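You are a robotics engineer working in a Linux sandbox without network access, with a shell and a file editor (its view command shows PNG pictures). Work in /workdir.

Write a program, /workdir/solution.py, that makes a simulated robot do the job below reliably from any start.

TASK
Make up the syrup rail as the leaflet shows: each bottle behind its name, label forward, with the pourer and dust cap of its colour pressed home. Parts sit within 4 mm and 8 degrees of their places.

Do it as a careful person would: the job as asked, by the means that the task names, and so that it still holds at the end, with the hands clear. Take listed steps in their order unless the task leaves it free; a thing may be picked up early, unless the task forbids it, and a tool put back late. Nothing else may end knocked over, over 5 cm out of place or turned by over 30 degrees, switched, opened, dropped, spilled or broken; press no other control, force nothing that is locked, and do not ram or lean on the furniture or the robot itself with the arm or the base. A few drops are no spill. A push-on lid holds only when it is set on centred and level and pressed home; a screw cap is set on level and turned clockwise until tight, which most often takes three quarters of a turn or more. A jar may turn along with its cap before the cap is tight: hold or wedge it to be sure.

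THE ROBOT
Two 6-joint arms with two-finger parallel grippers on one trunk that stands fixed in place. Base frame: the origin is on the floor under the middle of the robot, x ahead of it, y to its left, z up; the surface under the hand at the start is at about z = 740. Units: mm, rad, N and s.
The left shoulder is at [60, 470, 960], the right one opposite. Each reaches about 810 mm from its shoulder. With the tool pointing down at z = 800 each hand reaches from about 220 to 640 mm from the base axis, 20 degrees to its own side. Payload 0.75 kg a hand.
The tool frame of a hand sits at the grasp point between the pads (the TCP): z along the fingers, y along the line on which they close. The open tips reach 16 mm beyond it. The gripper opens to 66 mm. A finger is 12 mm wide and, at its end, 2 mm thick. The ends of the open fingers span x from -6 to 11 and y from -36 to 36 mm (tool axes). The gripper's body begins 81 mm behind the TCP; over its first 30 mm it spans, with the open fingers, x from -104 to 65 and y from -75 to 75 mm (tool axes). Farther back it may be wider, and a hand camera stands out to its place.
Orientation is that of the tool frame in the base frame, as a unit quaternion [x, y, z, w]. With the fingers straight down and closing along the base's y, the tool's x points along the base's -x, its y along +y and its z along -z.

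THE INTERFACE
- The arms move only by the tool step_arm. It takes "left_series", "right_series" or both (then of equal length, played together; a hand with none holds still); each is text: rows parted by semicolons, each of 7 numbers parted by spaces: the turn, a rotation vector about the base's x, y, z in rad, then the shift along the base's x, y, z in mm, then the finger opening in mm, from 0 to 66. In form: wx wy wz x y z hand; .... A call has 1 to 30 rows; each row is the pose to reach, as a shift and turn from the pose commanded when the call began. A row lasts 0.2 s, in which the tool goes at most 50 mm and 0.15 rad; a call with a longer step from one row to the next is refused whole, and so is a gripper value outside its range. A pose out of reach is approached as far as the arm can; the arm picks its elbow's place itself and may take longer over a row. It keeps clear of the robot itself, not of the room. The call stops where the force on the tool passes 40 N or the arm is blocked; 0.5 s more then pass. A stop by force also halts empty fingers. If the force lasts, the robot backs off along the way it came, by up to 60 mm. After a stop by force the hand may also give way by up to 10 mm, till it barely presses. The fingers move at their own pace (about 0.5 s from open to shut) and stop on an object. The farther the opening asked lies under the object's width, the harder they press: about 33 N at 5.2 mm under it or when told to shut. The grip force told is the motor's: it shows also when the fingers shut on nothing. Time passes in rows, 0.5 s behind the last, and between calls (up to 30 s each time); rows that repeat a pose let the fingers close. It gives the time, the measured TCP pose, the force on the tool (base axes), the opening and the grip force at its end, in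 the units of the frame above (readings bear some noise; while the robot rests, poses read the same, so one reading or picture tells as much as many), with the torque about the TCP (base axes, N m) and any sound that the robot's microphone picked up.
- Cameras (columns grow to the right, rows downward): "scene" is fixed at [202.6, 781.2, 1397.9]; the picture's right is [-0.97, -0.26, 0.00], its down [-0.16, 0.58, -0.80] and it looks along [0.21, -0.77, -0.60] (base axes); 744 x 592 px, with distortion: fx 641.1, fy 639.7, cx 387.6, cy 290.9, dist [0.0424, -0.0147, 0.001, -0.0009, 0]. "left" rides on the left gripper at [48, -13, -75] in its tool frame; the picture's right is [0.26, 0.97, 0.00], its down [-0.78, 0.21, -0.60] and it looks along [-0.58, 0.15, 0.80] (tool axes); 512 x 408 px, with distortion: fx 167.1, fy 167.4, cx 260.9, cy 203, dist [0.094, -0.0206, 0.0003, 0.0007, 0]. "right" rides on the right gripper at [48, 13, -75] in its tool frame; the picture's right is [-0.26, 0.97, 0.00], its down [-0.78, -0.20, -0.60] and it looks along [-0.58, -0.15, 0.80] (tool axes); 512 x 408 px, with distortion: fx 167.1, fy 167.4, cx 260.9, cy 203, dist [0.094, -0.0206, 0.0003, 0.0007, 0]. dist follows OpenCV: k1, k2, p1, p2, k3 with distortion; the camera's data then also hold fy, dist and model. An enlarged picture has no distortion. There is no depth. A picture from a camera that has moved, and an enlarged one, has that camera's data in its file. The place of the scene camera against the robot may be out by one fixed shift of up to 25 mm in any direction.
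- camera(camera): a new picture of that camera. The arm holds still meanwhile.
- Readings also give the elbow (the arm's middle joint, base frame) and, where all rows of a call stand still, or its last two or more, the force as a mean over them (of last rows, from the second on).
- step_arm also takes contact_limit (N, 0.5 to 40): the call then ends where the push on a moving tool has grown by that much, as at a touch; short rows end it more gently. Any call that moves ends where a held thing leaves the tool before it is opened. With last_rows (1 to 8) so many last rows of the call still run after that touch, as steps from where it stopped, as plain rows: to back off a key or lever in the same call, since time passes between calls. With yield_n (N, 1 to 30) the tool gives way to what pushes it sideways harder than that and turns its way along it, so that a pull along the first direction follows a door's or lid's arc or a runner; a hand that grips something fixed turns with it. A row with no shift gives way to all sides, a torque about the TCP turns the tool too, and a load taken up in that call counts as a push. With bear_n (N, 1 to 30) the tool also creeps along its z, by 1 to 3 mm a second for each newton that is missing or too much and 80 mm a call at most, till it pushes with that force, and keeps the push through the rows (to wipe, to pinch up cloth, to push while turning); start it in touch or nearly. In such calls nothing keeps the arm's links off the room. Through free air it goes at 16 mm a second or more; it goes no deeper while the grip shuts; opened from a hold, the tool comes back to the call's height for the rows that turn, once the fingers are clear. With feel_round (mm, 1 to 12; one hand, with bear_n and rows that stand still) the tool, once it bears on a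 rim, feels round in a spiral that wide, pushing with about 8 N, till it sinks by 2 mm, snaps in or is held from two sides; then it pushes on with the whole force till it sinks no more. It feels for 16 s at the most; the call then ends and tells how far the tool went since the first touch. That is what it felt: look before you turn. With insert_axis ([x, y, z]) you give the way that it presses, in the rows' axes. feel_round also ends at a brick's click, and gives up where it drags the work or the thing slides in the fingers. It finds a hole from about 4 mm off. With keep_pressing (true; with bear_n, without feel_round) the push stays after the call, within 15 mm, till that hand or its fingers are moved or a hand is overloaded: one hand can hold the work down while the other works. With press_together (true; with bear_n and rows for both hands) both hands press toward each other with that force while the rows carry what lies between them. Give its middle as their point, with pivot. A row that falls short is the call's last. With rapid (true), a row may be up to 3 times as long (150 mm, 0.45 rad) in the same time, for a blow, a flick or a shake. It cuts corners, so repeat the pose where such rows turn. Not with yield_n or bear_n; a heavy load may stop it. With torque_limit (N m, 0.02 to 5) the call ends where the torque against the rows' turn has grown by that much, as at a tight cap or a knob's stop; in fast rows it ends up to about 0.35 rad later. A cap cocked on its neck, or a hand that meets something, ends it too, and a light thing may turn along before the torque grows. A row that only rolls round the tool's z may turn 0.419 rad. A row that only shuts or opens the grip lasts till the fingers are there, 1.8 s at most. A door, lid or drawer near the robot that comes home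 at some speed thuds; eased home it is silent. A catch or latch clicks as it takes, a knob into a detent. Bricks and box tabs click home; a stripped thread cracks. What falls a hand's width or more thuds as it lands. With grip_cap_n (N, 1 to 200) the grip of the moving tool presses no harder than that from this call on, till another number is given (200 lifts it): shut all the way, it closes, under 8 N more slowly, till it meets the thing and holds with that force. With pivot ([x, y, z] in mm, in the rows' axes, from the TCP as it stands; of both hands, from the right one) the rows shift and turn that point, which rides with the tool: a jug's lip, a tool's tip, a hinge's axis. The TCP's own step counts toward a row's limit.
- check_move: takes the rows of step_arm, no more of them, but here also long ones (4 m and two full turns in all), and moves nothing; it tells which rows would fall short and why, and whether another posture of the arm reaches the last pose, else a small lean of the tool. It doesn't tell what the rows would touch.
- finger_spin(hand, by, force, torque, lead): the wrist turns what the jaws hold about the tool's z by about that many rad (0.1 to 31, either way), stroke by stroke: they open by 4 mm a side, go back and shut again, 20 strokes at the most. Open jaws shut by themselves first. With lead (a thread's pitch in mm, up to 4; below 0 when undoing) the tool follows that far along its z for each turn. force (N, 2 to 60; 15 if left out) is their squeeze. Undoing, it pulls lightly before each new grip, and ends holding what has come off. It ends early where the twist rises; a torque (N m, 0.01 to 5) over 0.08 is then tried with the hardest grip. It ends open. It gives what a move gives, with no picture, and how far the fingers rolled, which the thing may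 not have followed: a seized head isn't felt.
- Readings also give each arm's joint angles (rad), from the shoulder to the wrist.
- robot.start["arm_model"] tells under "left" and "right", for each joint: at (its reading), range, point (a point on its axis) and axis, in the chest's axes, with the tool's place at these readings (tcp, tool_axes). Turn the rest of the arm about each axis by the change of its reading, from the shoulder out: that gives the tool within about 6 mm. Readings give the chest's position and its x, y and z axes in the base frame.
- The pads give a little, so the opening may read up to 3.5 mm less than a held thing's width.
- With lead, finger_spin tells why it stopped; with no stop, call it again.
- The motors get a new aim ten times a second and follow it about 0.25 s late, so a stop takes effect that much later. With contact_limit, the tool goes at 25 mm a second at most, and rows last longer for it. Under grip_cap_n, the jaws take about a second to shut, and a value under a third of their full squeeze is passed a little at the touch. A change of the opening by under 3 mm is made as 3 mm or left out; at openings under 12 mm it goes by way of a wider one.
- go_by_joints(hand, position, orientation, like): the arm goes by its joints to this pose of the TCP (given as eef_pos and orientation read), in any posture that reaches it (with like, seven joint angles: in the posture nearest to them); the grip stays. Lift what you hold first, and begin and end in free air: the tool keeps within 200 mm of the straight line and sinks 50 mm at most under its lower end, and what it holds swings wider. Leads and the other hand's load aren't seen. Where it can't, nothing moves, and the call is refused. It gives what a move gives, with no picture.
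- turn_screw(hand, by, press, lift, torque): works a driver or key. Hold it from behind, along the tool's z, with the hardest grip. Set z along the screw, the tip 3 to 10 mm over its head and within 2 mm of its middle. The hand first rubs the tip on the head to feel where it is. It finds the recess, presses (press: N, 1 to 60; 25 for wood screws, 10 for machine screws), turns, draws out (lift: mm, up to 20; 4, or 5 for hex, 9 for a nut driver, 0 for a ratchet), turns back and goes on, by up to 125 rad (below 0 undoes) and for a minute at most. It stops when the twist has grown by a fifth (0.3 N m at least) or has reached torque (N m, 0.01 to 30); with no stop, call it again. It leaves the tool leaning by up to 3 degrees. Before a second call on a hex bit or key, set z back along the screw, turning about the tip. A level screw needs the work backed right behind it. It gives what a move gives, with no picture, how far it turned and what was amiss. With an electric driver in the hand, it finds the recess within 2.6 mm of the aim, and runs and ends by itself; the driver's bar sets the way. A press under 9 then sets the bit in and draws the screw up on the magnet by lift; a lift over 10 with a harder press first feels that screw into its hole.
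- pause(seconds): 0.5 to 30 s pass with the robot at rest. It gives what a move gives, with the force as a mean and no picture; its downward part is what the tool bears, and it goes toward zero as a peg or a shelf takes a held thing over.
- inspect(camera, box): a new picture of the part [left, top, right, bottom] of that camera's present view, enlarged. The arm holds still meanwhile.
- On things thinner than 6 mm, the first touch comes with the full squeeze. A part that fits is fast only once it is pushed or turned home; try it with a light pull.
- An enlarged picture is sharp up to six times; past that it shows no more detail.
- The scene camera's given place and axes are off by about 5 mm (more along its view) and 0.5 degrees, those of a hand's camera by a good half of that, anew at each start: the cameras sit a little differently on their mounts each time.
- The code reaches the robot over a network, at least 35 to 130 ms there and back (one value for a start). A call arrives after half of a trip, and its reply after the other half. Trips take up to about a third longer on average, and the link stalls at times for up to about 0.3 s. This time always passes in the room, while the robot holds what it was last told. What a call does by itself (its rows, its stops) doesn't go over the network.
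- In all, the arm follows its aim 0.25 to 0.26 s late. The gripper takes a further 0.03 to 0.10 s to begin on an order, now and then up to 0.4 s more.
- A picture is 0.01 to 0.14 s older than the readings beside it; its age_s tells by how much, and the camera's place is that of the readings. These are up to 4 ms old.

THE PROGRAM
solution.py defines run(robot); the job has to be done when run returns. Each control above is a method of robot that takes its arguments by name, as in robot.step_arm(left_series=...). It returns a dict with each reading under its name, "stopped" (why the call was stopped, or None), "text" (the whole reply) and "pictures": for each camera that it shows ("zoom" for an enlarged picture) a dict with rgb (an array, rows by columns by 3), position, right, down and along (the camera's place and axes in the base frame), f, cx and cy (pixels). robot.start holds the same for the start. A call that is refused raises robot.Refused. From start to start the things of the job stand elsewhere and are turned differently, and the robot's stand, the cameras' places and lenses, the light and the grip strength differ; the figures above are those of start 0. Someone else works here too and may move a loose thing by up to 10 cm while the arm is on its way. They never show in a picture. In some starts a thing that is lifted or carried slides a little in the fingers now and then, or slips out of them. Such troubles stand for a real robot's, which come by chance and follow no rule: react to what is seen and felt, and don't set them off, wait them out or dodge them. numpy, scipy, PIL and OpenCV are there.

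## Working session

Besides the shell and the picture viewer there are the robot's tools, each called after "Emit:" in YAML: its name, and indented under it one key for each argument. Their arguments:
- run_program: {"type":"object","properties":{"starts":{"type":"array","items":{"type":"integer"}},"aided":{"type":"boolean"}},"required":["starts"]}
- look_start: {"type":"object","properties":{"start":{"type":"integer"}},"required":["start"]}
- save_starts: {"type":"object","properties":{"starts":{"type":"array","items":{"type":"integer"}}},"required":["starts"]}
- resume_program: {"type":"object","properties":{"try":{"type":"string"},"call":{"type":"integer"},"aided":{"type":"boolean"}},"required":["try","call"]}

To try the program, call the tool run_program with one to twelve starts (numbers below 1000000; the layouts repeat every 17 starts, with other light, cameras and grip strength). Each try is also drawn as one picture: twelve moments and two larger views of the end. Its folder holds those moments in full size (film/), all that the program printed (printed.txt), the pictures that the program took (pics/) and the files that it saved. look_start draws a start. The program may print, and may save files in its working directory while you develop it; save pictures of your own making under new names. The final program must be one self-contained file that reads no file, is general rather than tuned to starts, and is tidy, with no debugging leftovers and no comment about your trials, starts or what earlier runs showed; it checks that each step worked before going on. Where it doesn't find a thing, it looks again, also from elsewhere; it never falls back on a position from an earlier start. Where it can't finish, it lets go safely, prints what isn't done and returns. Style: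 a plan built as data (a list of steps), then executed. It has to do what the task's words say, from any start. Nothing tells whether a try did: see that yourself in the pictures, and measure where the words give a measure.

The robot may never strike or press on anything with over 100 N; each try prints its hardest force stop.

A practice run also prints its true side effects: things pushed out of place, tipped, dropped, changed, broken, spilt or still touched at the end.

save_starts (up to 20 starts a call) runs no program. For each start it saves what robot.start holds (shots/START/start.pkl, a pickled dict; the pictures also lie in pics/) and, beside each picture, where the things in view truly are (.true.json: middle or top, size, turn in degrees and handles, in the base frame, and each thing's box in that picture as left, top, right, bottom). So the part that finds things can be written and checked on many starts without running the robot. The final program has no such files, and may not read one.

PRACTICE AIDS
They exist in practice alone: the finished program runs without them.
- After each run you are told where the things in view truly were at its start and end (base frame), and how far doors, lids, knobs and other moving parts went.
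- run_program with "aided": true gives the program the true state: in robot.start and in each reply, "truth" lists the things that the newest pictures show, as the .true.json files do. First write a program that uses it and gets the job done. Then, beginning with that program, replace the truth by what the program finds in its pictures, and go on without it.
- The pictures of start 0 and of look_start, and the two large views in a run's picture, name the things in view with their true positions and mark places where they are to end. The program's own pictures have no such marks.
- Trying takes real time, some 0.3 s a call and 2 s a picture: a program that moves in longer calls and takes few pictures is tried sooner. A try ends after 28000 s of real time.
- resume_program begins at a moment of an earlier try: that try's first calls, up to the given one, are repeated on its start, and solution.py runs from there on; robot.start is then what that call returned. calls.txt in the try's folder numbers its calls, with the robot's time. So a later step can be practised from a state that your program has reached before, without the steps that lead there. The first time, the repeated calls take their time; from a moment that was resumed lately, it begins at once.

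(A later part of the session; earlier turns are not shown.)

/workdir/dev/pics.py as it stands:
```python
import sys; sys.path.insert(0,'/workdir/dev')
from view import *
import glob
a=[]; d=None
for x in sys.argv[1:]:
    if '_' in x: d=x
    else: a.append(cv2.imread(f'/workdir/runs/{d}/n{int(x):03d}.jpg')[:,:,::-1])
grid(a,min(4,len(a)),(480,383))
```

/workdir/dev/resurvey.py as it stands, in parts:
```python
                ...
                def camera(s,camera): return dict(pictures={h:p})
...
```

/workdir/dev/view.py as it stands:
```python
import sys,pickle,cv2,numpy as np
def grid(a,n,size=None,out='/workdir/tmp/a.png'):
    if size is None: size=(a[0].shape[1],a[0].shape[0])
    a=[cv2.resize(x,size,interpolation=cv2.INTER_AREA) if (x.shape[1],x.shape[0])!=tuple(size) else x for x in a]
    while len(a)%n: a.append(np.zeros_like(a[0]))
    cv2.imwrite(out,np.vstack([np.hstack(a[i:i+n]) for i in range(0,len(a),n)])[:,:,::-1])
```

View /workdir/tmp/a.png

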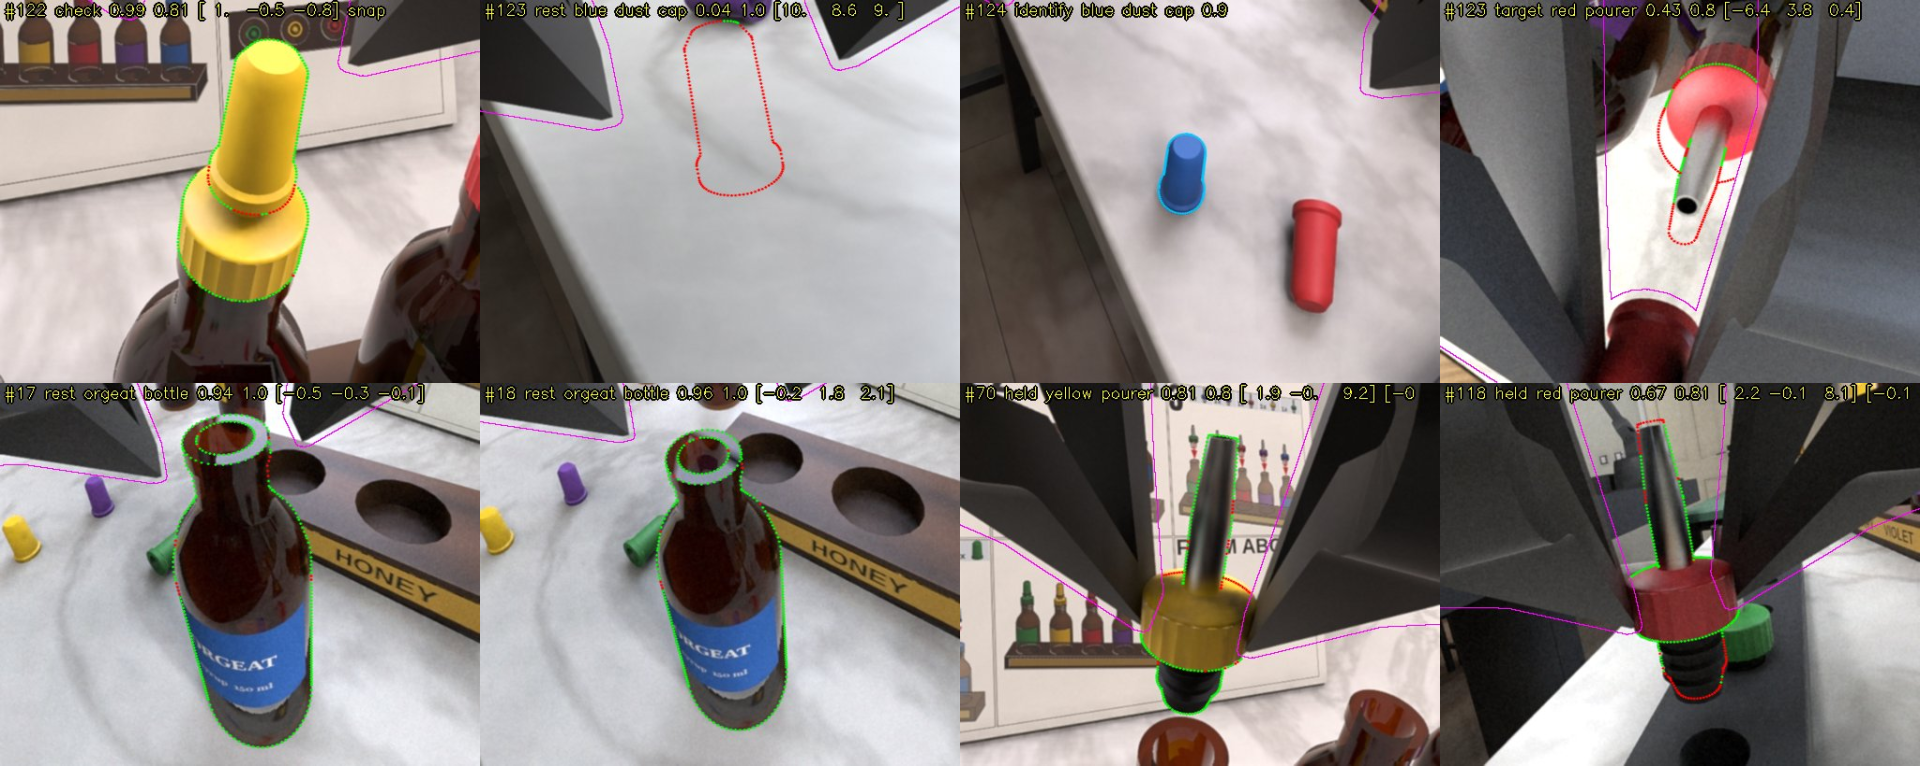

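```bash
cd /workdir && for s in 0 7 15; do echo == $s; dev/lg 019_start$s "target rail|enter" | awk '/target/{printf "\n%s |",$0} /enter/{split($0,a,"]"); n=split(a[1],b," "); printf " %s", b[n]}' | cut -c1-110 | sed -n 1,12p; done
```

```text
== 0

240 target rail 1.0 0.46 [-0.9 0.3 -0.6] #20 | -6.6
276 target rail 0.0 0.0 [-3.4 -5. 3.5] #27 | 0.9 0.9 0.9 1.2 0.8 -11.
369 target rail 0.98 0.21 [0.6 0.8 -0.1] #39 | 0.3 0.4 0.2 0.5 0.4 0.4
441 target rail 0.9 0.42 [1. 1.2 0.7] #48 | -12.4
481 target rail 0.79 0.36 [2.5 -2.2 -0.5] #55 | 1.8 2. 1.6 2. 1.9 1.9
574 target rail 0.79 0.36 [2.2 -2.1 -1.] #69 | 2.3 2.3 2. 2.1 2.5 2.2
672 target rail 0.81 0.39 [2.1 -2.7 -1.] #83 | 2.1 2.4 2. 2.3 2.5 2.2
764 target rail 0.78 0.36 [1.9 -2.7 -1.1] #97 | 2.5 2.5 -11.1
848 target rail 0.87 0.1 [1.5 -1.9 1.2] #111 | -18.5
889 target rail 0.87 0.13 [-0.2 -1. 2.8] #118 | -4.3 -5.7 -4.6 -5.8 -5.8 -8.8 -6.6 -6.3 -7.4 -5. -5.
== 7

285 target rail 0.91 0.87 [0.2 0.8 -1.8] #22 | 2.6 2.2 -6.8
337 target rail 0.89 0.82 [-0.4 0. -1.6] #31 | 2.2 2.1 -5.7
426 target rail 0.82 0.64 [2.3 0.6 0.1] #45 | 1. 1.1 1.1 1.1 -9.
541 target rail 0.98 0.45 [0.1 -0.1 0.] #61 | -12.1
584 target rail 0.92 0.53 [-0. 1.1 0.2] #68 | -6.7
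629 target rail 0.97 0.1 [-0.6 0.7 1.2] #75 | 0.2 -13. -0.9 -0.7 -4.8 -6.4 -0.2 -0.7 0.2 -7.7 -4.1 -4.2 -4.9 -
== 15

232 target rail 0.99 0.16 [-0.9 -0.3 1.4] #20 | -0.4 -0.3 -6.4
331 target rail 0.79 0.21 [0.7 -1.7 0.4] #34 | 0.9 1. 0.7 1. 0.8 0.9
430 target rail 0.96 0.29 [0.3 -0.4 1.6] #48 | -10.6
498 target rail 0.76 0.46 [0.4 0.5 -0.1] #60 | 1.6 1.6 -4.7
602 target rail 0.98 0.15 [-0. -0.4 1.1] #74 | -6.5
638 target rail 0.82 0.16 [0.7 -0.7 0.8] #82 | -4.9
683 target rail 0.0 0.0 [0. 0. 0.] #89 | -7.1 -6. -8.3 -4.9 -0.5 -0.5 -1. -12.2 -7.6 -6.8 -5.1 -5.9 -5.3 -18.1
```

```bash
cd /workdir && python3 dev/pics.py 019_start0 27 39 55 118 019_start7 22 45 019_start15 34 89
```

```text
(no output)
```

View /workdir/tmp/a.png

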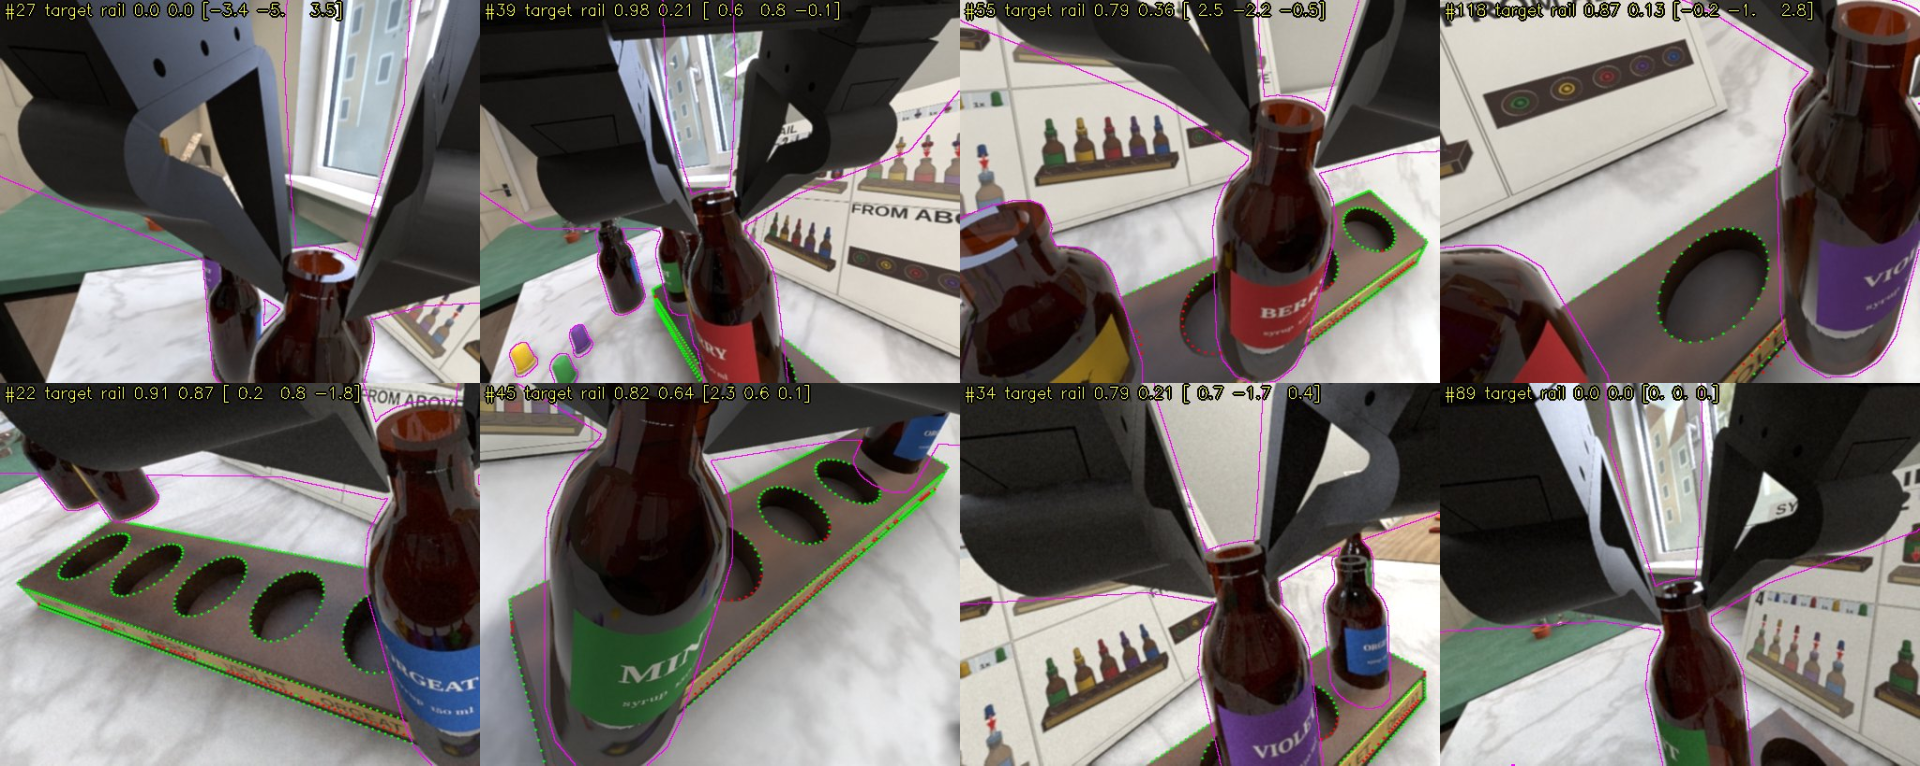

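```bash
cd /workdir && ls runs/019_start0 | grep -v '^n' ; dev/lg 019_start0 "^(3[67]|38|48|49)[0-9] (enter|target)"; awk '{print substr($0,1,70)}' runs/019_start0/calls.txt | grep -E " (3[67][0-9]|48[0-9]|49[0-2])\.[0-9]" | head -40
```

```text
calls.txt
film
film.png
keep.pkl
log.txt
pics
printed.txt
solution.py
sv.pkl
369 target rail 0.98 0.21 [0.6 0.8 -0.1] #39
380 enter [1.1 1. 0.3] [4.2 5. 11.1] 
481 target rail 0.79 0.36 [2.5 -2.2 -0.5] #55
492 enter [2.5 -2. 1.8] [7.8 -5.7 16.3] 
210 360.3 s step_arm
211 360.3 s inspect
212 362.0 s step_arm
213 363.3 s step_arm
214 364.9 s step_arm
215 365.0 s inspect
216 368.8 s step_arm
217 368.9 s inspect
218 369.0 s inspect
219 370.7 s step_arm
220 370.8 s inspect
221 372.4 s step_arm
222 373.8 s step_arm
223 375.3 s step_arm
224 376.7 s step_arm
225 378.4 s step_arm
226 379.8 s step_arm
296 480.8 s step_arm
297 480.8 s inspect
298 481.0 s inspect
299 482.9 s step_arm
300 482.9 s inspect
301 484.6 s step_arm
302 485.9 s step_arm
303 487.3 s step_arm
304 488.7 s step_arm
305 490.5 s step_arm
306 491.8 s step_arm
```

```bash
cd /workdir && grep -E " grip berry| LEG berry" runs/019_start0/log.txt | head -3; cat > solution.py <<'E'
import numpy as np
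def run(robot):
    s=robot.start; print({k:v for k,v in s.items() if 'eef' in k or 'gap' in k})
    h='left' if s['left_finger_gap']<30 else 'right'
    row="0 0 0 0 0 0 0"
    r=robot.step_arm(**{h+'_series':';'.join([row]*3)},bear_n=6,feel_round=6,insert_axis=[0,0,-1])
    print(r['text'][:1500])
    robot.camera(camera=h)
E
```

```text
345 LEG berry bottle right 0.75 5.6 
363 grip berry bottle right 0.75 24.6 [ 1.3 -0.3 -0.7] 
457 LEG berry bottle left 0.5 4.1 
```

Emit:
resume_program:
  try: "019_start0"
  call: 306
  aided: true

```text
start 0: the program ran to its end; ended at 509 s after 2 calls; force stops 0; side effects: rail berry is still touched; picture: runs/023_start0/film.png
truly, at the start (base frame, mm): bottle rail middle [503.0, 85.0, 756.0], turned -95.0 degrees; mint bottle middle [489.0, -303.0, 810.0], turned 22.0 degrees; honey bottle middle [581.0, 352.0, 810.0], turned -153.0 degrees; berry bottle middle [626.0, -229.0, 810.0], turned -98.0 degrees; violet bottle middle [474.0, 462.0, 810.0], turned -86.0 degrees; orgeat bottle middle [454.0, 326.0, 810.0], turned 103.0 degrees; green pourer middle [340.0, -170.0, 779.0], turned -91.0 degrees; green dust cap middle [366.0, 260.0, 756.0], turned -95.0 degrees; yellow pourer middle [343.0, -20.0, 779.0], turned -91.0 degrees; yellow dust cap middle [325.0, 330.0, 756.0], turned -94.0 degrees; red pourer middle [339.0, -220.0, 779.0], turned -91.0 degrees; red dust cap middle [390.0, 52.0, 748.0], turned 13.0 degrees; purple pourer middle [342.0, -70.0, 779.0], turned -91.0 degrees; purple dust cap middle [383.0, 298.0, 756.0], turned -94.0 degrees; blue pourer middle [341.0, -120.0, 779.0], turned -91.0 degrees; blue dust cap middle [344.0, 200.0, 756.0], turned -88.0 degrees
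truly, at the end (base frame, mm): bottle rail middle [504.0, 85.0, 756.0], turned -95.0 degrees; mint bottle middle [517.0, 233.0, 820.0], turned -96.0 degrees; honey bottle middle [511.0, 158.0, 820.0], turned -95.0 degrees; berry bottle middle [512.0, 79.0, 843.0], turned -91.0 degrees; violet bottle middle [474.0, 462.0, 810.0], turned -86.0 degrees; orgeat bottle middle [454.0, 326.0, 810.0], turned 103.0 degrees; green pourer middle [340.0, -170.0, 779.0], turned -91.0 degrees; green dust cap middle [366.0, 260.0, 756.0], turned -95.0 degrees; yellow pourer middle [343.0, -20.0, 779.0], turned -91.0 degrees; yellow dust cap middle [325.0, 330.0, 756.0], turned -94.0 degrees; red pourer middle [339.0, -220.0, 779.0], turned -91.0 degrees; red dust cap middle [390.0, 52.0, 748.0], turned 13.0 degrees; purple pourer middle [342.0, -70.0, 779.0], turned -91.0 degrees; purple dust cap middle [383.0, 298.0, 756.0], turned -94.0 degrees; blue pourer middle [341.0, -120.0, 779.0], turned -91.0 degrees; blue dust cap middle [344.0, 200.0, 756.0], turned -88.0 degrees
{'left_eef_pos': [511.9, 79.8, 909.9], 'left_finger_gap': 24.3, 'right_eef_pos': [296.4, -498.9, 1076.6], 'right_finger_gap': 42.6}
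time: 508.6
left_eef_pos: [516.6, 76.7, 909.4]
left_orientation: [0.359, 0.898, -0.107, 0.229]
left_force: [9.8, -6.0, 14.9]
left_mean force: [-1.32, 0.78, 9.59]
left_ft_torque: [0.28, 0.26, 0.0]
left_finger_gap: 24.3
left_gripper_force: 33.8
left_joint angles: [0.691, 0.604, 0.0, 1.269, 0.093, 0.764, -0.12]
left_elbow: [229.0, 329.9, 1173.1]
right_eef_pos: [296.4, -498.8, 1076.8]
right_orientation: [-0.024, 0.999, 0.001, 0.049]
right_force: [0.4, -0.2, 0.3]
right_mean force: [0.68, -0.23, 0.1]
right_ft_torque: [0.04, 0.01, -0.01]
right_finger_gap: 42.6
right_gripper_force: 0.0
right_joint angles: [-0.136, -0.463, 0.0, 1.963, 0.019, 1.545, -0.185]
right_elbow: [-20.0, -459.0, 1254.8]
left joints allow a turn about the tool's z of: [2.967, -3.142]
the left tool went since the first touch: [4.7, -3.2, -0.2]
chest position: [-0.3, -0.1, 959.9]
chest axes: [[1.0, 0.0, 0.0003], [0.0, 1.0, 0.0], [-0.0003, 0.0, 1.0]]
```

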